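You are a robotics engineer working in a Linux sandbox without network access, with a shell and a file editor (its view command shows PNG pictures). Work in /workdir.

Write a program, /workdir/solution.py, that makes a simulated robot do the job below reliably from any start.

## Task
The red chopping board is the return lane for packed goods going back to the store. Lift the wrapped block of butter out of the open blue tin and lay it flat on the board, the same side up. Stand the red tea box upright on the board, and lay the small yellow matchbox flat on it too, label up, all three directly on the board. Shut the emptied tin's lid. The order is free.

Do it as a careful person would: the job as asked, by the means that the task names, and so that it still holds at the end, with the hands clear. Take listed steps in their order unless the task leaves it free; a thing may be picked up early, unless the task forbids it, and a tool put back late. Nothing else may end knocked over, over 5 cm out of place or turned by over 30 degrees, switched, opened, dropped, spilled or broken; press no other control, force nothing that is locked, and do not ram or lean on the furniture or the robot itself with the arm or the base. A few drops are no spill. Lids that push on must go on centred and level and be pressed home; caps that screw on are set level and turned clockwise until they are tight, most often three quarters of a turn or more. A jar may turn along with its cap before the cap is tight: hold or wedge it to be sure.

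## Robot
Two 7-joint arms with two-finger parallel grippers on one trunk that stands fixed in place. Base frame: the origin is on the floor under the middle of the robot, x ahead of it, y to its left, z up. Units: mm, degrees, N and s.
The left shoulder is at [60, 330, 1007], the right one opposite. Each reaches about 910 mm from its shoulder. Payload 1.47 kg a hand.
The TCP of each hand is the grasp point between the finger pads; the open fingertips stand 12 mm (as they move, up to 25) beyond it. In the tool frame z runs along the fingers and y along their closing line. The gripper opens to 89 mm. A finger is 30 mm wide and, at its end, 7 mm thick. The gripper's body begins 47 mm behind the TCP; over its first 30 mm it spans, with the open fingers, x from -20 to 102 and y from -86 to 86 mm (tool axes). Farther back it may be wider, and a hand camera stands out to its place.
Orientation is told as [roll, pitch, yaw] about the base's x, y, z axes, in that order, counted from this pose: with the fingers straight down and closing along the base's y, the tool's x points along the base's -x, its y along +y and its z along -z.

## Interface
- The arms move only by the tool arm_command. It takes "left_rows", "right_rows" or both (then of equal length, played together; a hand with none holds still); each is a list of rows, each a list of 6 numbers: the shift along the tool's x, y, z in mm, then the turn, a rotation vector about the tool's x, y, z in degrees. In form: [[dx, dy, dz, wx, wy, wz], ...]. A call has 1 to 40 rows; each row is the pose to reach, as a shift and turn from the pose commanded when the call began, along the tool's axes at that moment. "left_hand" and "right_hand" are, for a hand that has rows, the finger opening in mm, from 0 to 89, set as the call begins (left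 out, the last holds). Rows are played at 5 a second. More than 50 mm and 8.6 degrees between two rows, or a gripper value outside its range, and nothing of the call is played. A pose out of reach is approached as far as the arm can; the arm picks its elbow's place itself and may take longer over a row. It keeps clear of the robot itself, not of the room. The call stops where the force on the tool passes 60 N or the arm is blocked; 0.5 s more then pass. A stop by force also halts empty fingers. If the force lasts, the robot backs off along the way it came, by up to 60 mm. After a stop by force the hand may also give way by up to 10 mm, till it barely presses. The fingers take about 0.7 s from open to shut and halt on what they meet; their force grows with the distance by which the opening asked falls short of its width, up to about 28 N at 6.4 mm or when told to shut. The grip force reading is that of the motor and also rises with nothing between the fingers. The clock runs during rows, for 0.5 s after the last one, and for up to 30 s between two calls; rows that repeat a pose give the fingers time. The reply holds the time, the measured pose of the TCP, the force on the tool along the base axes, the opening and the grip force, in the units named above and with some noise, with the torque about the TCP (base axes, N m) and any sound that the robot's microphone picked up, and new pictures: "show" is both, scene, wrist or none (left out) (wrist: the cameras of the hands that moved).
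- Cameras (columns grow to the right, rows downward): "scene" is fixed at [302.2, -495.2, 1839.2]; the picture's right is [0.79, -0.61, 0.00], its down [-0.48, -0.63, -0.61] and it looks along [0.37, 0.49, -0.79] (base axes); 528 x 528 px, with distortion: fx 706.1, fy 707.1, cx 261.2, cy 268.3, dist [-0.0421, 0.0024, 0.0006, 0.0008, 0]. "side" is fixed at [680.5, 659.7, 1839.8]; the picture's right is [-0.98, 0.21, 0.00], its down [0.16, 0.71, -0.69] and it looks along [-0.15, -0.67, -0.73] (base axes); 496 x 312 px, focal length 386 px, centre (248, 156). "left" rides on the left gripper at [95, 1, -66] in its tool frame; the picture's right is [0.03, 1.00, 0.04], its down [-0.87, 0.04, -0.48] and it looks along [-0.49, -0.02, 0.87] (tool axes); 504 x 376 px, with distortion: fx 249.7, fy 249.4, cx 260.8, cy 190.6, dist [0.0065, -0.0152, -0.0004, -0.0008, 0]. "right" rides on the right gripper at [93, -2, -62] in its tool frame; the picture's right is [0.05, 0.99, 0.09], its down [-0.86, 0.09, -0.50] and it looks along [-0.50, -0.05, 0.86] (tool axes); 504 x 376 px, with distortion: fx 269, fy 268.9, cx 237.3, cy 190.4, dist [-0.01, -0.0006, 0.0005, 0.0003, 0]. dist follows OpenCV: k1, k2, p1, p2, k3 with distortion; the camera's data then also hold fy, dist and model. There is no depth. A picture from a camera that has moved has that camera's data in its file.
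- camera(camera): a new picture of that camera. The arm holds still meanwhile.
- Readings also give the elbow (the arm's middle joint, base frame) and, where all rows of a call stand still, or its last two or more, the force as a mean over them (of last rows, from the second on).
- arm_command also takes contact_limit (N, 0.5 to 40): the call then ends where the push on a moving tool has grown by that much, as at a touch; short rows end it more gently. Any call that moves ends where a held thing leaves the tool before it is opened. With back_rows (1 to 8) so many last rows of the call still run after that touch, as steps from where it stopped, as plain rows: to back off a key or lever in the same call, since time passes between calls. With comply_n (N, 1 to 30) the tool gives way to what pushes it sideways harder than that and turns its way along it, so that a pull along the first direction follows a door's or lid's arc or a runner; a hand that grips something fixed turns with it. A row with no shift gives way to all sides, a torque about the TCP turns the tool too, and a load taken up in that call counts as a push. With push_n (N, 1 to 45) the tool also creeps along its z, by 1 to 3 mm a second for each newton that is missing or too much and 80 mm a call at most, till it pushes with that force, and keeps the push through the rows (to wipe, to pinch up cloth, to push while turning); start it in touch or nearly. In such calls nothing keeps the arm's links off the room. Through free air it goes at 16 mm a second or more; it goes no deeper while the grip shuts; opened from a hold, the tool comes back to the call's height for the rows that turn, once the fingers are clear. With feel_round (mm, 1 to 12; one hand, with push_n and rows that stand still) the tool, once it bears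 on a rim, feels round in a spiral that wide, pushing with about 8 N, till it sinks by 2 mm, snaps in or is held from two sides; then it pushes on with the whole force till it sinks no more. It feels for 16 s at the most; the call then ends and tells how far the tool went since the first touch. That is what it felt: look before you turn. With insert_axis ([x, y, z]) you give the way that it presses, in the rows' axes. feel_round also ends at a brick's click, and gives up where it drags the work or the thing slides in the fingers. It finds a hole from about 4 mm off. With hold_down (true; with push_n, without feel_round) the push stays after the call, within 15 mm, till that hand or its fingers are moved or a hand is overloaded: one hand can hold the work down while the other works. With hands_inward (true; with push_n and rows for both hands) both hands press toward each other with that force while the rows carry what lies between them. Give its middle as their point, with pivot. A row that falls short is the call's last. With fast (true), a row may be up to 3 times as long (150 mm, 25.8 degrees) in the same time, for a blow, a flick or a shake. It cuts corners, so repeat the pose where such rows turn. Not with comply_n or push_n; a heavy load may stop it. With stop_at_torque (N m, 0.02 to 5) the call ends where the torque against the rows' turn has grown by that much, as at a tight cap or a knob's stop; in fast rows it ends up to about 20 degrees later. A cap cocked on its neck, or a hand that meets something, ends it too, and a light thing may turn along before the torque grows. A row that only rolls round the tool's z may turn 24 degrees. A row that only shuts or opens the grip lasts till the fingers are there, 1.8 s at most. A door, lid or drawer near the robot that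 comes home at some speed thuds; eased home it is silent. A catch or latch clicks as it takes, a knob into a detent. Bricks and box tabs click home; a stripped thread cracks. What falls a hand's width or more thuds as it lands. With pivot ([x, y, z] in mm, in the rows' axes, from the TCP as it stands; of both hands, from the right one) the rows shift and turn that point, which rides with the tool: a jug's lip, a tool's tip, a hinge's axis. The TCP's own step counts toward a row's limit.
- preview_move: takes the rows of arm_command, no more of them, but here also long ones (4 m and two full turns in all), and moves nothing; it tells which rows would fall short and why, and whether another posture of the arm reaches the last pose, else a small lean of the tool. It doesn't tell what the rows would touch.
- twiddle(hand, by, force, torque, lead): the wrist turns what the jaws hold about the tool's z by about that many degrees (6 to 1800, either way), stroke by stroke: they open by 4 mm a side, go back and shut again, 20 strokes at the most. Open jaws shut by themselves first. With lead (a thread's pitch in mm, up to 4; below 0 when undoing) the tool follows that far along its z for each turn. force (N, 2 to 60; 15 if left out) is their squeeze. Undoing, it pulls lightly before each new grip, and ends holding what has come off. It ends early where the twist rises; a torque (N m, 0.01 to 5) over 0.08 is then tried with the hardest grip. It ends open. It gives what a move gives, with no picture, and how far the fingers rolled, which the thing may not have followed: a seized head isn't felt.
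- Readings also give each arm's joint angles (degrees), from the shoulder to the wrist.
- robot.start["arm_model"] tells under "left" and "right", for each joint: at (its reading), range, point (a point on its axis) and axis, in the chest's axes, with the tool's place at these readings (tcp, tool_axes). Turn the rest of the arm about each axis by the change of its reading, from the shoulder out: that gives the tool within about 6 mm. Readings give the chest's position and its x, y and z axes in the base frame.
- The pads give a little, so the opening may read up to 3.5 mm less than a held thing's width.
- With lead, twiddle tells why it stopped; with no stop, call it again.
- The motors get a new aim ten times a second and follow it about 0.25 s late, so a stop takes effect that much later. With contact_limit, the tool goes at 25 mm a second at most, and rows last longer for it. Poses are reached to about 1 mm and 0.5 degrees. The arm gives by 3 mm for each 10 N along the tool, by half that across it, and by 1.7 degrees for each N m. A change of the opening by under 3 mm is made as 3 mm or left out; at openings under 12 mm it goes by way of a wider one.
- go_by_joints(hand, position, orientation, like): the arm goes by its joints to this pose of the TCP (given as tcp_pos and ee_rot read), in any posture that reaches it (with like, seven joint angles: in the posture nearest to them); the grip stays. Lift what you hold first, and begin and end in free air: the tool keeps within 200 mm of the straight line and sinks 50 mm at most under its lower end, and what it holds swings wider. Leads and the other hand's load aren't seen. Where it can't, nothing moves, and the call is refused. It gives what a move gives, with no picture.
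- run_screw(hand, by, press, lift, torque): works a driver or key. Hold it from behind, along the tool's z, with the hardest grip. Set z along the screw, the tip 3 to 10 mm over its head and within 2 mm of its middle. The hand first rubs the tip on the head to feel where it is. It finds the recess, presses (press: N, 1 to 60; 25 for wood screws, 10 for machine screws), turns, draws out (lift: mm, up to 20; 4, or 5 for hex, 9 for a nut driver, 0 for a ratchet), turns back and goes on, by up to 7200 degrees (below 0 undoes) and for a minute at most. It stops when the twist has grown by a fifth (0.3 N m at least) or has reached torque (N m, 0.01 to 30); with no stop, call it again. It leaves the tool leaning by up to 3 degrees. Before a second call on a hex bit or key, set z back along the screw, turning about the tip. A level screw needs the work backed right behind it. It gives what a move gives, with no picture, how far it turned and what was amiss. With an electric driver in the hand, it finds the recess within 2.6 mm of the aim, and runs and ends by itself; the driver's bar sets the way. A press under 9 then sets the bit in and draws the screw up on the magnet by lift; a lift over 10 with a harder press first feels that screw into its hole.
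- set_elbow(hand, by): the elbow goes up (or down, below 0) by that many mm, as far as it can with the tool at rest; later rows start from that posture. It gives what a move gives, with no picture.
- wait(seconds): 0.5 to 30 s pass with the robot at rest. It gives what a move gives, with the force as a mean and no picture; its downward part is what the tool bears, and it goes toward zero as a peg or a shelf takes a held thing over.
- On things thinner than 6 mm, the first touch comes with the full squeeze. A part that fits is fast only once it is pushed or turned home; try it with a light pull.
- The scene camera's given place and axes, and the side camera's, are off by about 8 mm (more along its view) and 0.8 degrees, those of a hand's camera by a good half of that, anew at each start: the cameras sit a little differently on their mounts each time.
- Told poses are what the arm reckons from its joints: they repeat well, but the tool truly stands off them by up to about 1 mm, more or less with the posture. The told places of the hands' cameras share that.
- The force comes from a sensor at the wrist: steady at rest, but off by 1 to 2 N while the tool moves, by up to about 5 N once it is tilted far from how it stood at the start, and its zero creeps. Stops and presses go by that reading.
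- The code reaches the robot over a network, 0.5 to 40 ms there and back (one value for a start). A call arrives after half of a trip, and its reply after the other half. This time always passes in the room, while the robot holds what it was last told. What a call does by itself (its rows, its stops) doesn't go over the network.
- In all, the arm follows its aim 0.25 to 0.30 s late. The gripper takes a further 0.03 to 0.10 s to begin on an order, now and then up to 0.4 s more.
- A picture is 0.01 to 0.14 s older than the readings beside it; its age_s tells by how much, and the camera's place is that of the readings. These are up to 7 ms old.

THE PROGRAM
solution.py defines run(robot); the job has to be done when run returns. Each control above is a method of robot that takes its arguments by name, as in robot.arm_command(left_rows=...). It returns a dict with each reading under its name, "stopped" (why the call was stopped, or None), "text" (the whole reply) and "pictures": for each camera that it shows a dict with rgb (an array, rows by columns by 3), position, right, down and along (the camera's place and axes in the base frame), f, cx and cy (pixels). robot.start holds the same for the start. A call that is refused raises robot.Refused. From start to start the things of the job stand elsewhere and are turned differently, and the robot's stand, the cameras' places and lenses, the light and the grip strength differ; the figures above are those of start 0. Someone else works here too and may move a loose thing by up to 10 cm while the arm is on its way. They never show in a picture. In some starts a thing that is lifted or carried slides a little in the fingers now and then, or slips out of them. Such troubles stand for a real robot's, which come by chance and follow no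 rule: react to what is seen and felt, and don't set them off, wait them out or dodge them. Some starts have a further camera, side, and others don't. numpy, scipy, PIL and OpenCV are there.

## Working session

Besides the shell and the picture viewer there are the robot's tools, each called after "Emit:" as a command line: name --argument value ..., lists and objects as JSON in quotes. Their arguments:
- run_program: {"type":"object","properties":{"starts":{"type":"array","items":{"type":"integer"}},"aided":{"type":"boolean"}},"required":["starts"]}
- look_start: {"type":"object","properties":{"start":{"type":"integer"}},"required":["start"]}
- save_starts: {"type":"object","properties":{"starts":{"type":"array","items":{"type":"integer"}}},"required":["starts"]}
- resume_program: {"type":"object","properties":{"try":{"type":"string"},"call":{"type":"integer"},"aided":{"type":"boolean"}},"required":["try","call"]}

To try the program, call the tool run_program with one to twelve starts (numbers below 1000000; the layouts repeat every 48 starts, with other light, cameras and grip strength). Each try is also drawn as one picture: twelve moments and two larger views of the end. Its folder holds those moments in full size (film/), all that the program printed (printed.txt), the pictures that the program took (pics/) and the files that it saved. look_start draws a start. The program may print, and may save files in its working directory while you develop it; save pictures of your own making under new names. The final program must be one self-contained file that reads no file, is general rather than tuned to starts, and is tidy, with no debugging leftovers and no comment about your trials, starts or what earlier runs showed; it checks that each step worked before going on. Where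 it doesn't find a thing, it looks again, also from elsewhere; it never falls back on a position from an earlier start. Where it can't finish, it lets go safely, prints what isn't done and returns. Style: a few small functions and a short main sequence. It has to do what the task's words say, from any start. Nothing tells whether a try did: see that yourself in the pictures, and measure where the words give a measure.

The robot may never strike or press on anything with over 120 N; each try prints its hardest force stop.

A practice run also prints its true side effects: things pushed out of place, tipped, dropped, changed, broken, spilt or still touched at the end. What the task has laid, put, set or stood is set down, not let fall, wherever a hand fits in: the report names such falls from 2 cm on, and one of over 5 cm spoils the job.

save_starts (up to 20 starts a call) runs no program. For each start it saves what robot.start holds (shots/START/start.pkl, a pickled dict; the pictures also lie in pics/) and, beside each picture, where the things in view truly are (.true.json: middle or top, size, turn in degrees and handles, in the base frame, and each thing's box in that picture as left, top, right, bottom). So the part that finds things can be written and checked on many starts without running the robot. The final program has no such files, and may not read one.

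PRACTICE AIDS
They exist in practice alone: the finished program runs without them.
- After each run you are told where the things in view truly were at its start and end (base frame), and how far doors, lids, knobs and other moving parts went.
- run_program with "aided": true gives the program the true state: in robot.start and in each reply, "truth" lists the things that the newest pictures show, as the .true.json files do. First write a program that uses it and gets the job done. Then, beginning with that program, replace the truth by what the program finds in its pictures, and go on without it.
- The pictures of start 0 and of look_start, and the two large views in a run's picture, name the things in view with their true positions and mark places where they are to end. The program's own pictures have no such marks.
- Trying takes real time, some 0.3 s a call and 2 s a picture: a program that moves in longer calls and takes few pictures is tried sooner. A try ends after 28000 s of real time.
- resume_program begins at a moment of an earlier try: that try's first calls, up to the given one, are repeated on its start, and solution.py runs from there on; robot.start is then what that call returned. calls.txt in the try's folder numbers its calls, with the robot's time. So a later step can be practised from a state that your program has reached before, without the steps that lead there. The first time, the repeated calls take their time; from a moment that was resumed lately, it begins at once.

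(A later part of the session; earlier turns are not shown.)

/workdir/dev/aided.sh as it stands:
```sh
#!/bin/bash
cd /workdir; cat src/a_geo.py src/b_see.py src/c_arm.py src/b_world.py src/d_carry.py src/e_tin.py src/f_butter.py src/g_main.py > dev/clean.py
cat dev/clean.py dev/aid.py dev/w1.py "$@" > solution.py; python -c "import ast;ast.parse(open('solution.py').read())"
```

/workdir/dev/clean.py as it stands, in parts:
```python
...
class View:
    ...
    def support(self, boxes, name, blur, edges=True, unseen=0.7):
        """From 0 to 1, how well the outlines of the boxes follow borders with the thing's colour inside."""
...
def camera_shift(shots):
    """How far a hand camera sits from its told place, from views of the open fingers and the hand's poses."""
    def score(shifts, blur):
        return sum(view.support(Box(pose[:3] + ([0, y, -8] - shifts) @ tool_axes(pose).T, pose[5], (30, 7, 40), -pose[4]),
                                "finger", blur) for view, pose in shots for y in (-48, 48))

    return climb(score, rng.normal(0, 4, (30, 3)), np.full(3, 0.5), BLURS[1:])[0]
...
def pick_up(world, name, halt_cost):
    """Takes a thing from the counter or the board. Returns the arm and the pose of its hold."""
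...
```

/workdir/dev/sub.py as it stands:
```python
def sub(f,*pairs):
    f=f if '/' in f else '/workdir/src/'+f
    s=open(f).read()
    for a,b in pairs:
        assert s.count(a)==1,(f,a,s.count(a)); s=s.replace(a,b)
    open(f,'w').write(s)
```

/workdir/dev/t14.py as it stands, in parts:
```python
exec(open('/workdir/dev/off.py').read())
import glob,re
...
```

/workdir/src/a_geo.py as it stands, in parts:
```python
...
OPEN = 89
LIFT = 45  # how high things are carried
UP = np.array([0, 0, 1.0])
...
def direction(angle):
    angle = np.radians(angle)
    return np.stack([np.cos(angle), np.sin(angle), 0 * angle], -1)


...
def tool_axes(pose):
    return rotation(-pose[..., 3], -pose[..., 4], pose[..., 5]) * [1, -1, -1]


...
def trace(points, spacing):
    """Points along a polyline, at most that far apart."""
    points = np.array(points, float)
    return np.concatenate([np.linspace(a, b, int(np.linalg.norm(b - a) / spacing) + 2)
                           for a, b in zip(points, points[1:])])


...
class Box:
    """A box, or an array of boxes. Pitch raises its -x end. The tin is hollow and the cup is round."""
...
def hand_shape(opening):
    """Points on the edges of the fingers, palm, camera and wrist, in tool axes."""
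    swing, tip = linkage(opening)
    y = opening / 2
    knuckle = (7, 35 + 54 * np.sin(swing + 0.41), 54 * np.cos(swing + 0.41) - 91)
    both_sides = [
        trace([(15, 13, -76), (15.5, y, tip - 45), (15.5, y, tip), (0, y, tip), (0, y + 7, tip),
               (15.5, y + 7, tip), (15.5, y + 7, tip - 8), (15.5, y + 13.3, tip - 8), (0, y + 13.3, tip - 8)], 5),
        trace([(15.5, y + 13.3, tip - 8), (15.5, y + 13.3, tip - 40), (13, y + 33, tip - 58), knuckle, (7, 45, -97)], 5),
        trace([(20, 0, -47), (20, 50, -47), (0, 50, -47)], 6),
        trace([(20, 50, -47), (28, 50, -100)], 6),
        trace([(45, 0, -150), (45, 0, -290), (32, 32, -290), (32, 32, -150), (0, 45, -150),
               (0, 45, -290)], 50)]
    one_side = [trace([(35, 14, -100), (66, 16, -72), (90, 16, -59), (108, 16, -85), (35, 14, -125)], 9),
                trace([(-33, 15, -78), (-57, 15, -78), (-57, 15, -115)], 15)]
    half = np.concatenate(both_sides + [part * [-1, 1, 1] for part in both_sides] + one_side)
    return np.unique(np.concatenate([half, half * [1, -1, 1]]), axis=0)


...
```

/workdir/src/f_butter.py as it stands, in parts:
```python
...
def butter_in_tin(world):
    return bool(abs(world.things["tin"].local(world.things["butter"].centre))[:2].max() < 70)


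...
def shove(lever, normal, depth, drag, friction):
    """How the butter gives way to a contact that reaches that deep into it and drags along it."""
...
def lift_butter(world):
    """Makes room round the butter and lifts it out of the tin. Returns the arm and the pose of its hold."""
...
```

```bash
cd /workdir && cat src/c_arm.py src/b_world.py
```

```text
# ---------------------------------------------------------------- arms

def steps(way, speed=35):
    """One pose for each row along the waypoints. Going down is slow, to keep any knock soft."""
    poses = []
    for a, b in zip(way, way[1:]):
        count = max(np.linalg.norm((b - a)[:3]) / speed, (a[2] - b[2]) / 9, abs(b - a)[3:].sum() / 7)
        poses.extend(np.linspace(a, b, int(count) + 2)[1:])
    return np.array(poses)


class Arm:
    def __init__(self, world, name):
        self.world, self.robot, self.name = world, world.robot, name
        self.side = 1 if name == "left" else -1
        self.shoulder = np.array([60, 330 * self.side, 1007])
        self.opening = OPEN
        self.load = None  # points on the held thing, in tool axes
        self.finger_views, self.camera_shift = [], np.zeros(3)

    def read(self, key):
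        return np.array(self.world.readings[f"{self.name}_{key}"])

    @property
    def pose(self):
        """The measured pose, its heading counted the way the last joint is wound."""
        pose = np.r_[self.read("tcp_pos"), self.read("ee_rot") + [0, 0, 180]]
        wound = bearing(self.wrist(pose)) + self.side * self.read("joint angles")[6]
        pose[5] = wound + wrap(pose[5] - wound)
        return pose

    def wrist(self, poses):
        return backed(poses, 247)[..., :3] - self.shoulder

    def unwound(self, ways):
        """The same ways with headings that begin within the range of the last joint."""
        first = ways[..., :1, :]
        twist = first[..., 5] - bearing(self.wrist(first))
        return ways + (wrap(twist) - twist)[..., None] * np.eye(6)[5]

    def slack(self, poses):
        """How far (mm or degrees) the poses lie within the arm's limits."""
        wrist = self.wrist(poses)
        along = (wrist * tool_axes(poses)[..., 2]).sum(-1)
        across = np.sqrt((wrist ** 2).sum(-1) - along ** 2) - 76
        return np.min([642 - np.hypot(along, across), np.hypot(wrist[..., 0], wrist[..., 1]) - 150,
                       wrist[..., 0] - 30, 178 - abs(poses[..., 5] - bearing(wrist))], axis=0)

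    def clear_ways(self, ways, opening, obstacles, margin, cost=0):
        """Yields cost, index and poses of the ways that are in reach and clear, the cheapest first."""
        ways = self.unwound(ways)
        slack = self.slack(ways).min(1)
        cost = cost - np.minimum(slack, 30)
        order = np.flatnonzero(slack > 0)[np.argsort(cost[slack > 0])]
        for batch in np.array_split(order, len(order) // 100 + 1):
            for index in batch[is_clear(ways[batch], hand_shape(opening), obstacles, margin)]:
                if is_clear(steps(ways[index], 10)[None], hand_shape(opening), obstacles, margin):
                    yield cost[index], index, ways[index]

    def best_way(self, *arguments):
        for found in self.clear_ways(*arguments):
            return found
        raise Trouble(f"the {self.name} hand has no room or reach")

    def command(self, poses, **options):
        here = self.pose
        axes = tool_axes(here)
        turns = Rotation.from_matrix(axes.T @ tool_axes(poses)).as_rotvec(degrees=True)
        options[f"{self.name}_rows"] = np.c_[(poses[:, :3] - here[:3]) @ axes, turns].tolist()
        self.world.readings = self.robot.arm_command(**options)
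        self.world.clicked |= "click" in str(self.world.readings.get("heard"))
        return self.world.readings["stopped"]

    def move(self, *way, speed=35):
        """Goes through the waypoints, and raises Trouble if the hand does not get there."""
        poses = steps([self.pose, *way], speed)
        for first in range(0, len(poses), 24):
            part = poses[first:first + 24]
            stopped = self.command(part)
            miss = self.pose - part[-1]
            if stopped or np.linalg.norm(miss[:3]) > 10 or abs(wrap(miss[3:])).max() > 5:
                raise Trouble(stopped or f"the {self.name} hand did not reach its pose")

    def feel(self, goal, limit=3):
        """Goes straight to the goal but stops at a touch. Returns the distance that was left."""
        for _ in range(6):
            here = self.pose
            poses = steps([here, goal], 5)
            stopped = self.command(poses[:40], contact_limit=limit)
            if np.linalg.norm((self.pose - here)[:3]) < 1.5 if stopped else len(poses) <= 40:
                break
        return np.linalg.norm((self.pose - goal)[:3])

    def grip(self, opening):
        if opening != self.opening:
            self.opening = opening
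            self.command(np.array([self.pose] * 5), **{f"{self.name}_hand": opening})

    def grip_force(self):
        """The force of the grip once it has settled."""
        forces = [self.read("gripper_force")]
        while len(forces) < 3 or np.ptp(forces[-3:]) > 2 and len(forces) < 9:
            self.world.readings = self.robot.wait(seconds=0.7)
            forces.append(self.read("gripper_force"))
        return np.mean(forces[-3:])

    def raise_elbow(self):
        """Keeps the forearm off the counter."""
        lack = self.shoulder[2] + 250 - self.read("elbow")[2]
        if lack > 75:
            with suppress(self.robot.Refused):
                self.world.readings = self.robot.set_elbow(hand=self.name, by=float(lack))

    def rise(self, height):
        self.move(shifted(self.pose, UP * height), speed=15)

    def retreat(self, length):
        """Goes straight up or back along the fingers, whichever leaves more room."""
        ways = np.linspace(self.pose, [shifted(self.pose, UP * length), backed(self.pose, length)], 8, axis=1)
        space = clearance(ways, hand_shape(self.opening), self.world.obstacles()).clip(max=10)
        self.move(ways[space.sum(1).argmax(), -1], speed=15)

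    def travel(self, goal, obstacles, opening=None):
        """Goes to the goal by the shortest of many ways that is in reach and clear of the obstacles."""
        start, goal = ends = np.r_[[self.pose], self.unwound(goal[None])]
        shape = hand_shape(self.opening)
        shape = shape if self.load is None else np.r_[shape, self.load]
        obstacles = obstacles + [arm.body() for arm in self.world.arms if arm is not self]
        margins = np.minimum((20, 8), clearance(ends, shape, obstacles).min() - 1)
        slack = min(0, self.slack(ends).min() - 1)
        detour = rng.uniform(0, 0.5, (600, 2, 1)) * (ends[::-1] - ends)
        detour[..., :3] += rng.uniform([-220, -180, 0], [60, 180, 260], (600, 2, 3))
        detour[::2, :, 2] = 0
        vias = ends + np.linspace(0, 1, 600)[:, None, None] * detour
        floor = self.world.counter + 190 * (self.load is None and np.linalg.norm((goal - start)[:2]) > 120)
        vias[::3, :, 2] = np.maximum(vias[::3, :, 2], floor)
        ways = np.array([[start, *pair, goal] for pair in vias])
        lengths = np.linalg.norm(np.diff(ways[..., :3], axis=1) * [1, 1, 4], axis=2).sum(1)
        for margin, way in product(margins, ways[np.lexsort((lengths, vias[..., 2].min(1) < floor))]):
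            poses = steps(way, 15)
            if self.slack(poses).min() > slack and is_clear(poses[None], shape, obstacles, margin):
                self.move(*way[1:], speed=35 if self.load is None else 20)
                self.raise_elbow()
                return self.grip(self.opening if opening is None else opening)
        raise Trouble(f"no clear way for the {self.name} hand")

    def park(self):
        goal = np.array([430, 350 * self.side, 1240, 0, 45, -15 * self.side])
        if np.linalg.norm(self.pose - goal) > 10:
            self.travel(goal, self.world.obstacles(), OPEN)

    def take_over(self):
        """Sends the other hand out of the way."""
        for arm in self.world.arms:
            if arm is not self:
                arm.park()

    def body(self):
        """A box round the hand, for the other arm to keep clear of."""
        pose = self.pose
        return Box(pose[:3] + tool_axes(pose) @ [25, 0, -135], pose[5], (170, 180, 330), -pose[4])

    def look(self):
        picture = self.world.picture(self.name)
        if self.opening == OPEN and len(self.finger_views) < 5:
            self.finger_views.append((View(picture), self.pose))
            self.camera_shift = camera_shift(self.finger_views)
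        return View(picture, self)

    def spot(self, name):
        """Finds a thing with the hand's camera. Returns how far it is from where it was expected."""
        return self.world.locate(name, [self.look()])


def best_arm(world, ways, obstacles, margin, cost):
    """The arm that has the cheapest clear way with open fingers, and that way. The other arm makes room."""
    options = [(price, arm, way) for arm in world.arms
               for price, _, way in islice(arm.clear_ways(ways, OPEN, obstacles, margin, cost), 1)]
    if not options:
        raise Trouble("no hand has room or reach")
    _, arm, way = min(options, key=lambda option: option[0] + np.linalg.norm(option[1].wrist(option[2][0])) / 20)
    arm.take_over()
    return arm, way


# ---------------------------------------------------------------- what is known of the room

class World:
    def __init__(self, robot):
        self.robot, self.readings = robot, robot.start
        self.arms = [Arm(self, "left"), Arm(self, "right")]
        self.counter = 900  # the usual height of a kitchen counter, until it has been touched
        self.things = {"counter": Box((self.counter - 500) * UP, 0, (4000, 4000, 1000))}
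        self.tin_home = None  # where the tin stood before it was touched
        self.lid_limit = 105  # how far the lid may be open
        self.clicked = False  # whether the lid's catch has been heard
        self.butter_lifted = False
        self.set_down = set()  # the goods that a hand has set down where they are
        self.lost = dict.fromkeys(GOODS, 0)  # how often they were taken but not set down
        self.views = []

    def obstacles(self, *without):
        return [box for name, box in self.things.items() if name not in without]

    def picture(self, camera):
        return self.robot.camera(camera=camera)["pictures"][camera]

    def locate(self, name, views):
        """Finds a thing in the views. Returns how far it is from where it was expected."""
        place, score = consensus(self, views, name)
        if score < SURE[name]:
            raise Trouble(f"the {name} is not to be seen")
        box = resting(self, name, place)
        expected = self.things.get(name, box)
        self.things[name] = replace(box, yaw=expected.yaw + wrap(box.yaw - expected.yaw, 180))
        if name == "tin":
            self.things["lid"] = lid_box(box, place[3].clip(0, self.lid_limit))
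        return self.things[name].offset(expected)

    def look_over(self, place):
        """Adds a view of a place (x, y, yaw) and its surroundings, from a little elsewhere each time."""
        back, turn = rng.uniform((0, -35), (380, 35), (150, 2)).T
        heading = turn + (self.things["board"].yaw if "board" in self.things else place[2])
        position = np.r_[place[:2], self.counter + 370] - back[:, None] * direction(heading)
        ways = from_above(make_pose(position, 0, 15 + back / 10, heading), 1)
        arm, way = best_arm(self, ways, self.obstacles(), 40, abs(back - 330) / 5 + abs(turn) / 3)
        arm.travel(way[0], self.obstacles(), OPEN)
        self.views.append(arm.look())

    def search(self, name):
        """Looks where the views so far suggest a thing, and then elsewhere until it is found."""
        place, _ = consensus(self, self.views, name)
        for angle in rng.permutation(range(-60, 61, 20)):
            with suppress(Trouble):
                self.look_over(place)
                return self.locate(name, self.views)
            place = np.r_[600 * direction(angle)[:2], angle]
        raise Trouble(f"the {name} is nowhere to be seen")

    def survey(self):
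        self.views = [View(self.picture(camera)) for camera in self.robot.start["pictures"]]
        for name in ("tin", "board", "tea box", "matchbox"):
            self.search(name)
        self.locate_all()

    def locate_all(self):
        for name in ("tin", "board", "tea box", "matchbox"):
            self.locate(name, self.views)
        tin, board = self.things["tin"], self.things["board"]
        if cup := find_cup(self, self.views):
            self.things["cup"] = cup
        try:
            self.locate("butter", self.views)
        except Trouble:  # the walls of the tin may hide it; it is looked for there before it is taken
            if self.things["lid"].pitch < 45:
                raise
            self.things["butter"] = resting(self, "butter", np.r_[tin.centre[:2], tin.yaw])
        foot = np.r_[(self.tin_home or tin).centre[:2], self.counter]  # the shelf begins about over the tin
        yaw = board.yaw + np.clip(wrap(bearing(board.point(-50, 0) - foot) - 90 - board.yaw, 180), -12, 12)
        self.things.setdefault("shelf", Box(foot + 300 * direction(yaw) + (SHELF + 300) * UP, yaw, (600, 2000, 600)))
        self.things["counter"].centre[2] = self.counter - 500
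```

```bash
cd /workdir && cat src/d_carry.py src/e_tin.py
```

```text
# ---------------------------------------------------------------- carrying

def span(box, heading):
    """The width of a box between the fingers of a hand with that heading."""
    return box.size[int(abs(wrap(heading - box.yaw, 180)) < 45)]


def loose(box, heading):
    """An opening that passes round the box."""
    return min(span(box, heading) + 22, OPEN)


def lane(world, name):
    """Where along the board a thing belongs."""
    return -GOODS[name] * np.sign(world.things["board"].local(world.things["tin"].centre)[1])


def free_spots(world, name, halt_cost):
    """Places for a thing and their costs: on the board, or before it as a halt on the way there."""
    board, size = world.things["board"], SIZES[name]
    x, y, turn = grid(range(-190, 51, 15), range(-240, 241, 15), range(0, 360, 15))
    spots = Box(board.point(x, y, (size[2] - board.size[2]) / 2), board.yaw + turn, size)
    margin = inset(spots, board)
    on_board = margin > 18
    beside = (x < -80) & (room(spots, [board]) > 15)
    spots.centre[on_board, 2] += board.size[2]
    space = room(spots, world.obstacles(name, "counter", "board"))
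    astray = abs(y - lane(world, name))
    remote = 2 * (x - 20).clip(0) + 0.3 * (abs(y) - 150).clip(0)
    cost = remote + np.where(on_board, astray + 0.2 * abs(x + 40) + (30 - margin).clip(0), halt_cost + 0.1 * astray)
    usable = (on_board | beside) & (space > 25)
    return spots.pick(usable), (cost - 0.5 * np.minimum(space, 90))[usable]


def set_down_way(world, arm, name, hold, spots, costs):
    """Cost, place and way for setting down the thing, when it is held at that pose."""
    poses = carried(hold, world.things[name], spots)
    aslant = abs(np.sin(np.radians(poses[:, 5] - bearing(spots.centre - arm.shoulder))))
    ways = np.stack([shifted(poses, UP * (LIFT - 12)), poses, backed(poses, 75)], 1)
    opening, obstacles = loose(world.things[name], hold[5]), world.obstacles(name, "counter", "board")
    cost, index, way = arm.best_way(ways, opening, obstacles, 11, costs + 15 * aslant)
    return cost, spots.pick(index), way


def grasps(world, name, along, margin):
    """Yields cost, arm and way for taking a thing, that share of its length off its middle."""
    box, obstacles = world.things[name], world.obstacles(name, "counter", "board")
    pitch = np.array([0, 15, 30, 45])
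    half, (cos, sin, _) = box.size[2] / 2, direction(pitch).T
    height = np.maximum(half - 42 * cos + 15.5 * sin, (3 if name == "matchbox" else 14) + 15.5 * sin - half)
    for arm, heading in product(world.arms, box.yaw + np.arange(0, 360, 90 if name == "matchbox" else 180)):
        tips = box.point(0, 0, height) + (10 * sin[:, None] + along * span(box, heading + 90)) * direction(heading)
        holds = tips_at(tips, 0, pitch, heading, span(box, heading))
        ways = np.stack([backed(holds, 72 + half / 2), holds, shifted(holds, UP * LIFT)], 1)
        space = clearance(holds, hand_shape(OPEN), obstacles).clip(max=12)
        costs = abs(pitch - 20) / 2 + 3 * span(box, heading) - 8 * space
        for cost, _, way in arm.clear_ways(ways, loose(box, heading), obstacles, margin, costs):
            yield cost, arm, way


def choose_grasp(world, name, halt_cost):
    """The arm and the way to take a thing that lead to the best place for it."""
    spots, options = free_spots(world, name, halt_cost), []
    for margin, along in product((6, 2), (0, -0.2, 0.2, -0.35, 0.35)):
        for cost, arm, way in grasps(world, name, along, margin):
            with suppress(Trouble):
                options.append((cost + set_down_way(world, arm, name, way[1], *spots)[0], arm, way))
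        if options:
            return min(options, key=lambda option: option[0])[1:]
    raise Trouble(f"no hand has room or reach to carry the {name}")


def close_on(world, arm, name):
    """Closes the fingers on a thing, which lines it up with them. If it is soft or was lost, they close tighter."""
    box, pose = world.things[name], arm.pose
    width = span(box, pose[5])
    for squeeze, enough in GRIPS[name]:
        arm.grip(width + squeeze)
        arm.grip(width - squeeze)
        if (force := arm.grip_force()) > enough + 2 * world.lost[name]:
            break
    axes = tool_axes(pose)
    centre = box.centre - axes[:, 1] * ((box.centre - pose[:3]) @ axes[:, 1])
    world.things[name] = Box(centre, box.yaw + wrap(pose[5] - box.yaw, 90), box.size)
    world.set_down.discard(name)
    world.lost[name] += 1
    arm.load = (world.things[name].edge_points() - pose[:3]) @ axes
    if arm.read("grip_width") > width + 8 or force < 1.5:
        raise Trouble(f"the fingers did not close on the {name}")


def lift(world, arm, name, height):
    """Lifts the thing that lies between the fingers. Returns the pose of the hold."""
    hold = arm.pose
    close_on(world, arm, name)
    arm.rise(height)
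    if arm.read("gripper_force") < 1:
        raise Trouble(f"the {name} did not come along")
    return hold


def pick_up(world, name, halt_cost):
    """Takes a thing from the counter or the board. Returns the arm and the pose of its hold."""
    for _ in range(4):
        arm, way = choose_grasp(world, name, halt_cost)
        box = world.things[name]
        arm.take_over()
        arm.travel(way[0], world.obstacles(), OPEN)
        if arm.spot(name) < 25:
            way = carried(way, box, world.things[name])
            arm.move(way[0])
            arm.grip(loose(world.things[name], way[0, 5]))
            if arm.feel(way[1]) < 4 and arm.spot(name) < 15:
                return arm, lift(world, arm, name, LIFT)
            arm.move(way[0], speed=15)
            arm.spot(name)
    raise Trouble(f"the fingers did not get round the {name}")


def put_down(world, arm, name, hold, halt_cost):
    """Sets the held thing down until it touches, lets go and looks where it stands."""
    _, spot, way = set_down_way(world, arm, name, hold, *free_spots(world, name, halt_cost))
    arm.travel(way[0], world.obstacles(name))
    if arm.feel(shifted(way[1], -20 * UP)) < 2:
        raise Trouble(f"the {name} did not touch down")
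    arm.load = None
    arm.grip(loose(spot, way[1, 5]))
    world.things[name] = spot
    world.set_down.add(name)
    world.lost[name] -= 1
    arm.move(backed(arm.pose, 75), speed=15)
    arm.grip(OPEN)
    arm.spot(name)


def on_board(world, name):
    return name in world.set_down and inset(world.things[name], world.things["board"]) > 5


def bring_to_board(world, name):
    for halt_cost in (500 if name == "butter" else 70, 500, 500):  # soft butter is handled as little as possible
        if not on_board(world, name):
            arm, hold = lift_butter(world) if name == "butter" and butter_in_tin(world) else pick_up(world, name, halt_cost)
            put_down(world, arm, name, hold, halt_cost)
    if not on_board(world, name):
        raise Trouble(f"the {name} did not get onto the board")


# ---------------------------------------------------------------- the tin

def tin_arm(world):
    arm = min(world.arms, key=lambda arm: np.linalg.norm(world.things["tin"].centre - arm.shoulder))
    arm.take_over()
    return arm


def inspect_tin(world, arm):
    """Looks straight down at the tin, and updates it, its lid and what lies in it."""
    for _ in range(3):
        tin = world.things["tin"]
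        back, turn = grid(range(0, 100, 10), range(-45, 46, 15))
        position = tin.centre + 140 * UP - (55 + back[:, None]) * direction(tin.yaw + turn)
        ways = from_above(make_pose(position, 0, 34 + back / 4, tin.yaw + turn), 1)
        way = arm.best_way(ways, OPEN, world.obstacles(), 15, back + 3 * abs(turn))[2]
        arm.travel(way[1], world.obstacles(), OPEN)
        views, full = [arm.look()], butter_in_tin(world)
        if world.locate("tin", views) < 25:
            if full:
                world.locate("butter", views)
            return world.things["tin"]
    raise Trouble("the tin does not stay in its place")


def note_tin_at(world, goal):
    """Notes that the tin has been moved, with its lid and what lies in it."""
    tin = world.things["tin"]
    for name in ["lid", "tin"] + ["butter"] * butter_in_tin(world):
        box = world.things[name]
        world.things[name] = replace(box, centre=goal.point(*tin.local(box.centre)), yaw=box.yaw + goal.yaw - tin.yaw)


def work_place(world, arm):
    """The tin's own place, or one before it, that is clear of the shelf and in reach of an upright hand."""
    home, turn = world.tin_home, np.array([0, -15, 15, -30, 30])
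    length = max(np.linalg.norm((home.centre - arm.shoulder)[:2]) - 605,
                 75 - world.things["shelf"].distance(home.centre + 600 * UP))
    places = replace(home, centre=home.centre - length * direction(home.yaw + turn), yaw=home.yaw + 0 * turn)
    space = room(places, world.obstacles("counter", "tin", "lid", "butter"))
    return home if length < 20 else places.pick(np.argmin(abs(turn) / 3 - 5 * np.minimum(space, 15)))


def drag_tin(world, arm, goal):
    """Pinches a side wall and slides the tin to the goal."""
    tin = world.things["tin"]
    if room(goal, world.obstacles("counter", "tin", "lid", "butter")) < 0:
        raise Trouble("there is no room before the tin")
    side, x, pitch = grid((-1, 1), (-25, -10, 5), (25, 35, 45))
    pinch = make_pose(tin.point(x, side * (tin.size[1] - WALL) / 2, tin.size[2] / 2 - 3), 0, pitch, tin.yaw)
    there = clearance(carried(pinch, tin, goal), hand_shape(30), world.obstacles("tin", "lid", "butter"))
    cost = abs(x + 10) / 5 - np.minimum(there, 15)
    way = arm.best_way(from_above(pinch, 55), 30, world.obstacles(), 4, cost)[2]
    arm.travel(way[0], world.obstacles(), 30)
    if arm.feel(way[1]) > 4:
        raise Trouble("the hand did not get over the tin's wall")
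    arm.grip(0)
    arm.move(carried(arm.pose, tin, goal), speed=8)
    note_tin_at(world, goal)
    arm.grip(30)
    arm.rise(55)


def leaning(tin, side, points, leans, opening):
    """Poses of a hand that leans over the tin with its fingertips round the points, but beside the lid's tab."""
    return tips_at(points + 35 * side * direction(tin.yaw + 90), leans * side, 0, tin.yaw + 90 * side, opening)


def sweep_lid(world, arm, angles, radii, heights):
    """Leads the outer fingertip along the lid's arc."""
    tin, ways = world.things["tin"], []
    for side in (1, -1):
        poses = leaning(tin, side, lid_point(tin, *np.array([angles, radii, heights])), 35, 60)
        poses = shifted(poses, -30 * side * tool_axes(poses)[..., 1])
        ways.append([backed(poses[0], 50), *poses])
    turns = abs(wrap(np.array(ways)[:, 0, 5] - arm.pose[5]))
    way = arm.best_way(np.array(ways), 60, world.obstacles("tin", "lid", "butter"), 10, turns / 5)[2]
    arm.travel(way[0], world.obstacles(), 60)
    if arm.feel(way[1]) > 5:
        raise Trouble("the hand met the edge of the lid")
    arm.move(*way[2:], speed=8)
    world.things["lid"] = lid_box(tin, angles[-1])


def open_lid(world, arm):
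    sweep_lid(world, arm, (min(world.things["lid"].pitch, 88), 103), (105, 105), (-25, -10))
    arm.move(backed(arm.pose, 50))


def fold_way(tin, angle, side, lean, halt, goal):
    """The hand takes the lid's edge between its fingers, tilts it to the halt, lines up with it and leads it on."""
    keys = np.array([(angle, lean), (halt, lean + angle - halt), (halt, 90 - halt), (55, 35)])
    angles, leans = (np.interp(np.arange(10) / 3, range(4), values) for values in keys.T)
    cos, sin, _ = direction(angles + leans - 90).T
    poses = leaning(tin, side, lid_point(tin, angles, 132 - 16 / cos - 16 * cos, 16 * sin - 2), leans, 40)
    return [backed(poses[0], 60), *poses, carried(poses[-1], tin, goal)]


def fold_lid(world, arm):
    """Shuts the lid half way and slides the tin home by it. A mere push might slide the empty tin away."""
    tin, angle = world.things["tin"], world.things["lid"].pitch
    options = list(product((1, -1), (20, 25, 30), np.minimum((65, 70, 75, 80), angle), (world.tin_home or tin, tin)))
    costs = np.array([abs(lean - 25) + abs(halt - 70) + 99 * (goal is tin) for _, lean, halt, goal in options])
    ways = np.array([fold_way(tin, angle, *option) for option in options])
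    _, index, way = arm.best_way(ways, 75, world.obstacles("tin", "lid", "butter"), 15, costs)
    _, lean, _, goal = options[index]
    arm.travel(way[0], world.obstacles(), 75)
    if arm.feel(way[1]) > 5:
        raise Trouble("the hand met the edge of the lid")
    cos, sin, _ = direction(abs(angle + lean - 90))
    arm.grip(round((32 * sin + 7) / cos) + 6)
    for pose in way[2:8]:
        arm.command(steps([arm.pose, pose], 5))
    arm.grip(0)
    if not 1 < arm.read("grip_width") < 14:
        raise Trouble("the fingers did not close on the lid")
    arm.move(*way[8:], speed=8)
    world.things["lid"] = lid_box(tin, 55)
    note_tin_at(world, goal)
    arm.grip(60)


def press_lid(world, arm):
    """Swings the lid down and presses it, harder each time, until its catch clicks."""
    angles, world.clicked = np.linspace(world.things["lid"].pitch, 0, 6), False
    sweep_lid(world, arm, angles, 118 - angles / 12, 10 + angles / 5)
    above = shifted(arm.pose, 60 * UP)
    for force in (12, 25, 40):
        arm.feel(shifted(above, -120 * UP), limit=force)
        if world.clicked:
            break
    arm.move(above, speed=15)


def shut_lid(world):
    arm = tin_arm(world)
    for _ in range(3):
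        tin = inspect_tin(world, arm)
        if world.things["lid"].pitch > 65:
            if tin.offset(place := work_place(world, arm)) > 25:
                drag_tin(world, arm, place)
                inspect_tin(world, arm)
            fold_lid(world, arm)
        press_lid(world, arm)
        inspect_tin(world, arm)
        if world.things["lid"].pitch < (10 if world.clicked else 2):
            world.lid_limit = 0
            return
    raise Trouble("the lid does not stay shut")


def push_tin_back(world):
    """Pushes the tin back to where it stood, with both fingers on its front."""
    arm = tin_arm(world)
    for _ in range(3):
        tin, home = inspect_tin(world, arm), world.tin_home
        if home is None or np.linalg.norm(tin.centre - home.centre) < 25:
            return
        pitch = np.array([35, 25, 15])
        touch = tips_at(tin.point(-tin.size[0] / 2 - 13, 0, -10), 0, pitch, tin.yaw, OPEN)
        before = shifted(touch, -15 * direction(tin.yaw))
        ways = np.stack([shifted(before, 90 * UP), before, touch, carried(touch, tin, home)], 1)
        way = arm.best_way(ways, OPEN, world.obstacles("tin", "lid", "butter"), 5, -pitch)[2]
        arm.travel(way[0], world.obstacles())
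        if arm.feel(way[1]) > 5:
            raise Trouble("the hand met something before the tin")
        arm.move(*way[2:], speed=6)
        note_tin_at(world, home)
        arm.move(backed(arm.pose, 60))
    raise Trouble("the tin did not go back to its place")
```

```bash
cd /workdir && cat src/f_butter.py src/g_main.py
```

```text
# ---------------------------------------------------------------- the butter in the tin
# The hand fits round the butter only when it lies along a diagonal of the tin,
# so a fingertip first pushes it there. A place of the butter is (x, y, turn in radians) in the
# axes of the tin, and points in those axes are complex numbers.

BUTTER, INSIDE = np.divide(SIZES["butter"][:2], 2), np.divide(SIZES["tin"][:2], 2) - WALL
SHIFTS = np.arange(-66, 67)
DIPS = [(46, 6.8), (-46, 6.8), (0, 6.8), (0, 14)]  # finger and depth
TIP_FRICTION, WALL_FRICTION, GYRATION = 0.2, 0.4, 54


def butter_in_tin(world):
    return bool(abs(world.things["tin"].local(world.things["butter"].centre))[:2].max() < 70)


def round_butter(world):
    """The obstacles round the butter. The lid counts as thick, so that no part of the hand gets behind it."""
    lid = world.things["lid"]
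    return world.obstacles("butter") + [replace(lid, centre=lid.point(-6, 0, 46)).grown(12, 0, 96)]


def awkwardness(places):
    """Below 0.5 where the fingers get round the butter with ease."""
    askew = abs(wrap(np.degrees(places[..., 2]), 180)) - 38
    return np.hypot(np.hypot(places[..., 0], places[..., 1]) / 32, askew / 13)


def depths(places, points):
    """The points in the axes of the butter, and how deep they lie under its ends and its sides."""
    local = (points - (places[..., :1] + 1j * places[..., 1:2])) * np.exp(-1j * places[..., 2:])
    return local, BUTTER[0] - abs(local.real), BUTTER[1] - abs(local.imag)


def shove(lever, normal, depth, drag, friction):
    """How the butter gives way to a contact that reaches that deep into it and drags along it."""
    lever, depth, drag = lever / normal / GYRATION, depth.clip(0), (drag / normal).imag
    a, b = -lever.imag, lever.real
    rub = ((1 + a * a) * drag - a * b * depth) / np.maximum((1 + b * b) * depth - a * b * drag, 1e-6)
    rub = rub.clip(-friction, friction)
    push = depth / np.maximum(1 + a * (a + b * rub), 0.5)
    shift = push * (1 + 1j * rub) * normal
    return np.stack([shift.real, shift.imag, push * (a + b * rub) / GYRATION], -1)


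def slide(places, points, step):
    """Where the butter gets to after a small step of the fingertip's points, and how far it is jammed."""
    each, moved = np.arange(len(places)), np.zeros_like(places)
    for _ in range(3):
        now = places + moved
        local, end, side = depths(now, points)
        deepest, turn = (each, np.minimum(end, side).argmax(1)), np.exp(1j * now[:, 2])
        local, end, side = local[deepest], end[deepest], side[deepest]
        normal = -np.where(end < side, np.copysign(1, local.real), 1j * np.copysign(1, local.imag))
        contacts = [(local * turn, normal * turn, np.minimum(end, side), step, TIP_FRICTION)]
        for axis, unit in enumerate((1, 1j)):
            out = np.copysign(1, now[:, axis]) * unit
            corner = (np.copysign(BUTTER[0], (out / turn).real) + 1j * np.copysign(BUTTER[1], (out / turn).imag)) * turn
            contacts.append((corner, -out, abs(now[:, axis]) + (corner / out).real - INSIDE[axis], 0, WALL_FRICTION))
        for lever, normal, depth, drag, friction in contacts:
            moved += shove(lever, normal, depth, drag - moved[:, 0] - 1j * (moved[:, 1] + moved[:, 2] * lever), friction)
    return places + moved, np.minimum(end, side)


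def roll_out(places, tips, count=16):
    """The places along strokes, given by the fingertip's points at both ends, up to any jam."""
    step, found, free = (tips[:, 1] - tips[:, 0]) / count, [places], np.ones(len(places), bool)
    for number in range(1, count + 1):
        places, jam = slide(found[-1], tips[:, 0] + number * step, step[:, 0])
        free &= jam < 1.2
        found.append(np.where(free[:, None], places, found[-1]))
    return np.stack(found[1:], 1)


def dip(finger, depth, roll, heading):
    """Dips a finger below the butter's top in the middle of the tin. Returns the hand's pose, points round the
    dipped part, and which of the SHIFTS along x and along y keep the hand off the walls and the open lid.

    A finger is given as the opening with the sign of its side, or as 0 for both, shut.
    """
    pose, shape = make_pose(0 * UP, roll, 0, heading), hand_shape(abs(finger))
    points, own = shape @ tool_axes(pose).T, shape[:, 1] * finger >= 0
    lowest = points[own, 2].min()
    pose[:3] = np.r_[-points[own & (shape[:, 2] > 22), :2].mean(0), abs(roll) / 8 - depth - lowest]
    points += pose[:3]
    wet = points[own & (points[:, 2] < 0.8)] @ [1, 1j, 0]
    corners = wet[(wet[:, None] * np.exp(-1j * np.radians(heading + np.arange(45, 360, 90)))).real.argmax(0)]
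    outline = np.r_[corners, (corners + np.roll(corners, 1)) / 2]
    height = points[:, 2] - (SIZES["tin"][2] - FLOOR - SIZES["butter"][2])
    free = np.array([abs(abs(np.unique(points[height < 3, axis].round()) + SHIFTS[:, None]) - wall).min(1) > 4.6
                     for axis, wall in enumerate(INSIDE + WALL / 2)])
    free[0] &= SHIFTS + (points[:, 0] - 0.15 * height.clip(0, 130))[height > 0].max() < INSIDE[0] - 1
    return pose, outline, free


@lru_cache(None)
def strokes():
    """Many strokes that keep off the tin: the opening, and at both ends the pose and the dipped part's outline."""
    found = []
    for (finger, depth), heading in product(DIPS, range(0, 360, 10)):
        poses, outlines, free = map(np.array, zip(*(dip(finger, depth, roll, heading) for roll in range(-28, 29, 7))))
        rolls = rng.integers(len(poses), size=(1500, 2))
        rolls = rolls[free.any(2).all(1)[rolls].all(1)]
        wishes = rng.uniform(-1, 1, (len(rolls), 2, 2)) * [[66], [45]]
        spots = (abs(wishes.cumsum(1)[..., None] - SHIFTS) + 999 * ~free[rolls]).argmin(-1)
        roll, x, y = np.int32(np.linspace(*np.dstack([rolls, spots]).swapaxes(0, 1), 9).round()).T
        shifts = SHIFTS[spots] @ [1, 1j]
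        other = shifts[:, 0] + 1j * finger * np.exp(1j * np.radians(heading))  # an idle finger stays outside
        usable = (free[roll, 0, x] & free[roll, 1, y]).all(1) & (abs(abs(np.diff(shifts)[:, 0]) - 40) < 28)
        usable &= (finger == 0) | (abs(other.real) > INSIDE[0]) | (abs(other.imag) > INSIDE[1])
        found.append((np.full(usable.sum(), abs(finger)), (poses[rolls] + SHIFTS[spots] @ np.eye(6)[:2])[usable],
                      (outlines[rolls] + shifts[..., None])[usable]))
    return [np.concatenate(part) for part in zip(*found)]


def plan_push(place, tips):
    """The stroke, and the share of it, that begins the best series of up to four pushes."""
    places, costs, firsts, best = place[None], np.zeros(1), None, (np.inf, None)
    for _ in range(4):
        state, stroke = rng.integers((len(places), len(tips)), size=(200000, 2)).T
        gap = -np.minimum(*depths(places[state], tips[stroke, 0])[1:]).max(1)
        state, stroke = np.unique(np.c_[state, stroke][(gap > 3.5) & (gap < 18)], axis=0).T
        ends = roll_out(places[state], tips[stroke])
        push, step = np.nonzero(abs((ends - places[state, None]) / [4, 4, 0.07]).max(-1) > 1)
        if len(push) == 0:
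            break
        firsts = np.c_[stroke[push], (step + 1) / ends.shape[1]] if firsts is None else firsts[state[push]]
        places = ends[push, step]
        costs = costs[state[push]] + 0.2 + 0.08 * awkwardness(places)
        order = np.argsort(costs + awkwardness(places).clip(0.45), kind="stable")
        best = min(best, (costs[order[0]] + 2 * max(awkwardness(places[order[0]]), 0.45), tuple(firsts[order[0]])))
        if best[0] < costs.min() + 1.3:
            break
        distinct = order[np.sort(np.unique(np.round(places[order] / [5, 5, 0.1]), axis=0, return_index=True)[1])[:100]]
        places, costs, firsts = places[distinct], costs[distinct], firsts[distinct]
    if best[1] is None:
        raise Trouble("no finger gets down beside the butter")
    return int(best[1][0]), best[1][1]


def choose_push(world, arm, blocked):
    """The opening and the way for the next push. It does not begin near any of the blocked poses."""
    tin, butter = world.things["tin"], world.things["butter"]
    openings, ends, tips = strokes()
    ends = arm.unwound(carried(ends, Box((tin.centre[2] - butter.top) * UP, 0, tin.size), tin))
    usable = arm.slack(np.concatenate([ends, shifted(ends, 85 * UP)], 1)).min(1) > 3
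    for pose in blocked:
        usable &= (abs(ends[:, 0] - pose) > [4, 4, 4, 5, 5, 15]).any(1)
    for opening in np.unique(openings):
        shape, some = hand_shape(opening), usable & (openings == opening)
        usable[some] = is_clear(ends[some], shape[::20], world.obstacles("tin", "lid", "butter"), 15)
        usable[some] &= is_clear(ends[some, :1], shape[shape[:, 2] > 10], [butter.grown(4, 4, 0)], 0.5)
    index, share = plan_push(np.r_[tin.local(butter.centre)[:2], np.radians(butter.yaw - tin.yaw)], tips[usable])
    start, end = ends[usable][index]
    return int(openings[usable][index]), np.linspace(start, start + share * (end - start), 10)


def push_butter(world, arm, opening, way):
    """Dips a finger beside the butter and pushes it. Returns whether the finger got down."""
    arm.travel(shifted(way[0], UP * 85), world.obstacles(), opening)
    down = arm.feel(way[0]) < 3.5
    if down:
        way = shifted(way, (arm.pose[2] - way[0, 2] + 0.5) * bool(world.readings["stopped"]) * UP)
        arm.move(*way[1:], speed=4)
        arm.move(way[-2])
    arm.rise(85)
    return down


def butter_ways(world, arm, opening, margin):
    """Yields ways on which the fingers go down round the butter and swing it to the middle of the tin.

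    The knuckles stay near the middle all along, so at first the hand leans toward the butter.
    """
    tin, butter, obstacles = world.things["tin"], world.things["butter"], round_butter(world)
    along, depth, twist, x, y = grid(range(-9, 10, 3), (10, 12, 15, 19), (0, -2, 2), range(-6, 7, 3), range(-6, 7, 3))
    heading = tin.yaw + 180 + wrap(butter.yaw - tin.yaw, 180) + twist
    tips = butter.point(along, 0, butter.size[2] / 2 - depth)
    lean = (tips - tin.point(x, y)) @ [1, 1j, 0] / np.exp(1j * np.radians(heading))
    roll, pitch, swing = np.degrees(-lean.imag / 75), np.degrees(lean.real / 75), lean.imag[:, None] * direction(heading - 90)
    ways = from_above(tips_at(tips, roll, pitch, heading, opening), 105)
    held = Box(butter.centre + swing, heading, butter.size)
    fits = (inset(held, tin) > WALL - 2) & (depth > 4 + abs(lean.imag) * opening / 150)
    cost = abs(along) + abs(twist) + np.hypot(x, y) / 2 - depth / 2
    for _, index, way in arm.clear_ways(ways[fits], opening, obstacles + [butter], margin, cost[fits]):
        upright = tips_at((tips + swing)[fits][index], 0, *way[1, 4:], opening)
        if arm.slack(upright) > 0 and clearance(upright, hand_shape(opening), obstacles) > margin:
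            yield *way, upright


def reach_round_butter(world, arm):
    """Brings the fingers round the butter. Returns whether there was room for that."""
    for margin, opening in product((4.5, 3), (68, 64)):
        for above, round_it, upright in butter_ways(world, arm, opening, margin):
            arm.travel(above, world.obstacles(), opening)
            if arm.feel(round_it) > 4:
                raise Trouble("the hand met something on its way to the butter")
            arm.move(upright, speed=4)
            return True
    return False


def lift_butter(world):
    """Makes room round the butter and lifts it out of the tin. Returns the arm and the pose of its hold."""
    arm, opened, blocked = tin_arm(world), False, []
    for _ in range(25):
        tin = inspect_tin(world, arm)
        world.tin_home = world.tin_home or tin
        if tin.offset(place := work_place(world, arm)) > (45 if place is world.tin_home else 25):
            drag_tin(world, arm, place)
        elif not opened or world.things["lid"].pitch < 93:
            open_lid(world, arm)
            opened = True
        elif reach_round_butter(world, arm):
            world.butter_lifted = True
            return arm, lift(world, arm, "butter", tin.size[2] + 15)
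        else:
            opening, way = choose_push(world, arm, blocked)
            if not push_butter(world, arm, opening, way):
                blocked.append(way[0])
    raise Trouble("the fingers find no room round the butter")


# ---------------------------------------------------------------- the job

def touch_board(world):
    """Finds the height of the counter by touching the board."""
    board = world.things["board"]
    y, turn = grid(range(-120, 121, 20), range(-60, 61, 20))
    ways = from_above(tips_at(board.point(-65, y, 6), 0, 35, board.yaw + turn, OPEN), 70)
    arm, way = best_arm(world, ways, world.obstacles("board", "counter"), 35, abs(y) / 20 + abs(turn) / 5)
    arm.travel(way[0], world.obstacles(), OPEN)
    if not 1 < arm.feel(shifted(way[1], -25 * UP), limit=4) < 55:
        raise Trouble("the hand did not find the top of the board")
    lowest = (arm.pose[2] + hand_shape(OPEN) @ tool_axes(arm.pose)[2]).min()
    world.counter = lowest - board.size[2]
    arm.rise(70)
    world.locate_all()


def clear_hands(world):
    """Sets down whatever is held, lets go and parks both hands."""
    for arm in world.arms:
        with suppress(Trouble, world.robot.Refused):
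            if arm.load is not None and arm.read("gripper_force") > 1:
                arm.feel(shifted(arm.pose, (world.counter + 25 - arm.pose[2]) * UP))
            if arm.load is not None or arm.read("gripper_force") > 5 and arm.read("grip_width") > 1:
                arm.grip(min(OPEN, int(arm.read("grip_width")) + 16))
            arm.load = None
            lack = world.counter + 165 - arm.pose[2]
            if lack > 5 or clearance(arm.pose, hand_shape(arm.opening), world.obstacles()) < 15:
                arm.retreat(np.clip(lack, 50, 100))
        with suppress(Trouble, world.robot.Refused):
            arm.park()


def attempt(world, step, *arguments):
    """Does a step; after trouble it clears the hands, looks round and tries again."""
    for _ in range(6):
        try:
            step(world, *arguments)
            return True
        except (Trouble, world.robot.Refused) as trouble:
            print(f"{step.__name__}: {trouble}")
            clear_hands(world)
            with suppress(Trouble):
                world.survey()
    return False


def carrying_order(world):
    """The tall tea box goes first, unless it would then stand nearer to the matchbox than it does now."""
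    board, tea_box, matchbox = (world.things[name] for name in ("board", "tea box", "matchbox"))
    later = board.point(-40, lane(world, "tea box"))
    now, then = np.linalg.norm(([tea_box.centre, later] - matchbox.centre)[:, :2], axis=1)
    return ["matchbox", "tea box", "butter"] if then < min(now, 200) else ["tea box", "matchbox", "butter"]


def left_undone(world):
    undone = [f"the {name} is not on the board" for name in GOODS if not on_board(world, name)]
    if world.lid_limit:
        undone.append("the lid is not shut")
    if world.tin_home and np.linalg.norm(world.things["tin"].centre - world.tin_home.centre) > 40:
        undone.append("the tin is not back in its place")
    return undone


def run(robot):
    world = World(robot)
    if not (attempt(world, World.survey) and attempt(world, touch_board)):
        print("Nothing is done: the things were not found.")
        return
    for _ in range(2):
        for name in carrying_order(world):
            attempt(world, bring_to_board, name)
        if world.lid_limit and not butter_in_tin(world):
            attempt(world, shut_lid)
        attempt(world, push_tin_back)
        clear_hands(world)
        attempt(world, World.survey)
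        clear_hands(world)
        if not left_undone(world):
            print("Done.")
            return
    print("Not done:", "; ".join(left_undone(world)))
```

```bash
cd /workdir && cp -r src dev/src_old8 && cat dev/sub.py && cat dev/w1.py dev/tr.py && awk 'length > 120 {print FILENAME": "FNR": "length}' src/*.py && ls runs | tail -30
```

```text
def sub(f,*pairs):
    f=f if '/' in f else '/workdir/src/'+f
    s=open(f).read()
    for a,b in pairs:
        assert s.count(a)==1,(f,a,s.count(a)); s=s.replace(a,b)
    open(f,'w').write(s)

# ---- logging of the vision against the truth
LOG=open('trace.txt','w')
def say(*a): print(*a,file=LOG,flush=True)
_loc=World.locate
def _locate(s,name,views):
    try: d=_loc(s,name,views)
    except Trouble: say('   see %s FAILED %.2f'%(name,_last[0])); raise
    b=s.things[name]; t=s.robot.box(name) if s.robot.K else None; o='   see %s #%d s%.2f moved %.0f'%(name,len(s.robot.log)-1,_last[0],d)
    if t is not None:
        e=np.linalg.norm((b.centre-t.centre)[:2]); o+=' err %s %.1f'%(b.centre-t.centre,wrap(b.yaw-t.yaw,180))
        if name=='tin': o+=' lid %.0f/%.0f'%(s.things['lid'].pitch,s.robot.box('lid').pitch)
        if e>8 or abs(wrap(b.yaw-t.yaw,180))>8: o+=' BAD'
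    if name=='butter' and butter_in_tin(s): o+=' rel %s %.0f'%(s.things['tin'].local(b.centre)[:2],wrap(b.yaw-s.things['tin'].yaw,180))
    say(o); return d
World.locate=_locate
_con=consensus; _last=[0]
def consensus(*a):
    r=_con(*a); _last[0]=r[1]; return r
_fc=find_cup
def find_cup(w,v):
    r=_fc(w,v); say('   cup',r and r.centre,'%.2f'%getattr(w,'cupvotes',0)); return r
def _tr(f):
    def g(*a,**k):
        if a[0].robot.n>MAXCALLS: raise SystemExit('too long')
        r=f(*a,**k)
        if f.__name__!='reach_round_butter' or r: say(f.__name__+('_x' if f.__name__=='push_butter' and not r else ''),*[x.name if isinstance(x,Arm) else x for x in a if isinstance(x,(str,Arm))],'t=%.0f call %d'%(a[0].readings['time_s'],a[0].robot.n))
        return r
    g.__name__=f.__name__; return g
for _n in 'touch_board pick_up put_down drag_tin open_lid push_butter reach_round_butter fold_lid lift_butter shut_lid push_tin_back clear_hands'.split():
    if _n in globals(): globals()[_n]=_tr(globals()[_n])
_co=close_on
def close_on(w,arm,name):
    try: return _co(w,arm,name)
    finally: say('   grip',name,arm.opening,arm.read('grip_width'),arm.read('gripper_force'))
MAXCALLS=600
_run=run
def run(robot):
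    spy=Spy(robot)
    try: _run(spy)
    finally: pickle.dump(spy.log,open('log.pkl','wb')); pickle.dump(spy.moves,open('moves.pkl','wb')); print('t=%.0f calls %d'%(spy.last['time_s'],spy.n))
# compact summary of traces
import sys,re,glob
for d in sorted(sum((glob.glob(f'/workdir/runs/{a}' if '_' in a else f'/workdir/runs/{a}_*') for a in sys.argv[1:]),[])):
    o=[]; rel=''
    for l in open(d+'/trace.txt'):
        w=l.split()
        if ' rel ' in l: rel='(%d,%d,%d)'%tuple(map(float,re.findall(r'-?[\d.]+',l.split(' rel ')[1])))
        if 'FAILED' in l and any(x[0] in 'UO' for x in o): o.append('!'+re.sub(' +',' ',' '.join(w[1:])))
        elif w[0].startswith('push_butter'): o.append(rel+('x' if w[0][-1]=='x' else 'p'))
        elif w[0]=='fold_lid': o.append('F')
        elif w[0]=='reach_round_butter': o.append(rel+'G')
        elif w[0]=='grip': o.append(w[1][0]+'/'.join(w[-3:]))
        elif w[0] in ('pick_up','put_down','drag_tin','open_lid','shut_lid','push_tin_back','clear_hands'): o.append(dict(pick_up='U',put_down='D',drag_tin='drag',open_lid='O',shut_lid='S',push_tin_back='B',clear_hands='CLEAR'+w[-1])[w[0]])
    print(d.split('/')[-1],*o)
src/a_geo.py: 167: 121
src/b_see.py: 95: 122
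src/d_carry.py: 145: 124
src/f_butter.py: 62: 121
src/f_butter.py: 181: 126
068_start52
069_start52
070_start73
071_start64
072_start52
073_start82
074_start50
074_start53
074_start56
074_start59
074_start64
074_start66
074_start67
074_start73
074_start74
074_start76
074_start78
074_start79
075_start66
076_start66
077_start66
078_start66
079_start66
080_start59
081_start79
082_start78
083_start81
084_start53
085_start50
086_start82
```

View /workdir/start0/pics/000_scene.png

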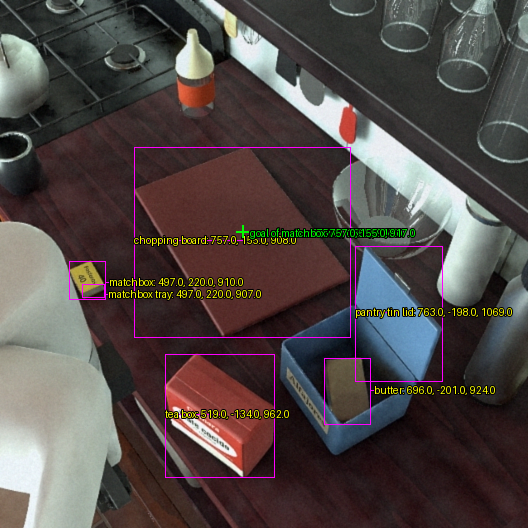

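```bash
cd /workdir && cat > /tmp/p.py <<'E'
import sys; sys.path.insert(0,'/workdir/dev')
from sub import sub
sub('a_geo.py',("LIFT = 45  # how high things are carried","LIFT = 28  # things are carried low, so that one that slips out does not fall far"),
("""        trace([(15.5, y + 13.3, tip - 8), (15.5, y + 13.3, tip - 40), (13, y + 33, tip - 58), knuckle, (7, 45, -97)], 5),
""","""        trace([(15.5, y + 13.3, tip - 8), (15.5, y + 13.3, tip - 40), (13, y + 33, tip - 58), knuckle,
               (7, 45, -97)], 5),
"""))
sub('b_see.py',("""    def score(shifts, blur):
        return sum(view.support(Box(pose[:3] + ([0, y, -8] - shifts) @ tool_axes(pose).T, pose[5], (30, 7, 40), -pose[4]),
                                "finger", blur) for view, pose in shots for y in (-48, 48))
""","""    def finger(pose, middle):
        return Box(pose[:3] + middle @ tool_axes(pose).T, pose[5], (30, 7, 40), -pose[4])

    def score(shifts, blur):
        return sum(view.support(finger(pose, [0, y, -8] - shifts), "finger", blur)
                   for view, pose in shots for y in (-48, 48))
"""))
sub('d_carry.py',("""            arm, hold = lift_butter(world) if name == "butter" and butter_in_tin(world) else pick_up(world, name, halt_cost)
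""","""            in_tin = name == "butter" and butter_in_tin(world)
            arm, hold = lift_butter(world) if in_tin else pick_up(world, name, halt_cost)
"""))
sub('f_butter.py',("""            moved += shove(lever, normal, depth, drag - moved[:, 0] - 1j * (moved[:, 1] + moved[:, 2] * lever), friction)
""","""            slip = drag - moved[:, 0] - 1j * (moved[:, 1] + moved[:, 2] * lever)
            moved += shove(lever, normal, depth, slip, friction)
"""),
("""    roll, pitch, swing = np.degrees(-lean.imag / 75), np.degrees(lean.real / 75), lean.imag[:, None] * direction(heading - 90)
""","""    roll, pitch = np.degrees(-lean.imag / 75), np.degrees(lean.real / 75)
    swing = lean.imag[:, None] * direction(heading - 90)
"""))
E
python /tmp/p.py && dev/aided.sh && awk 'length > 120 {print FILENAME": "FNR": "length}' dev/clean.py
```

```text
(no output)
```

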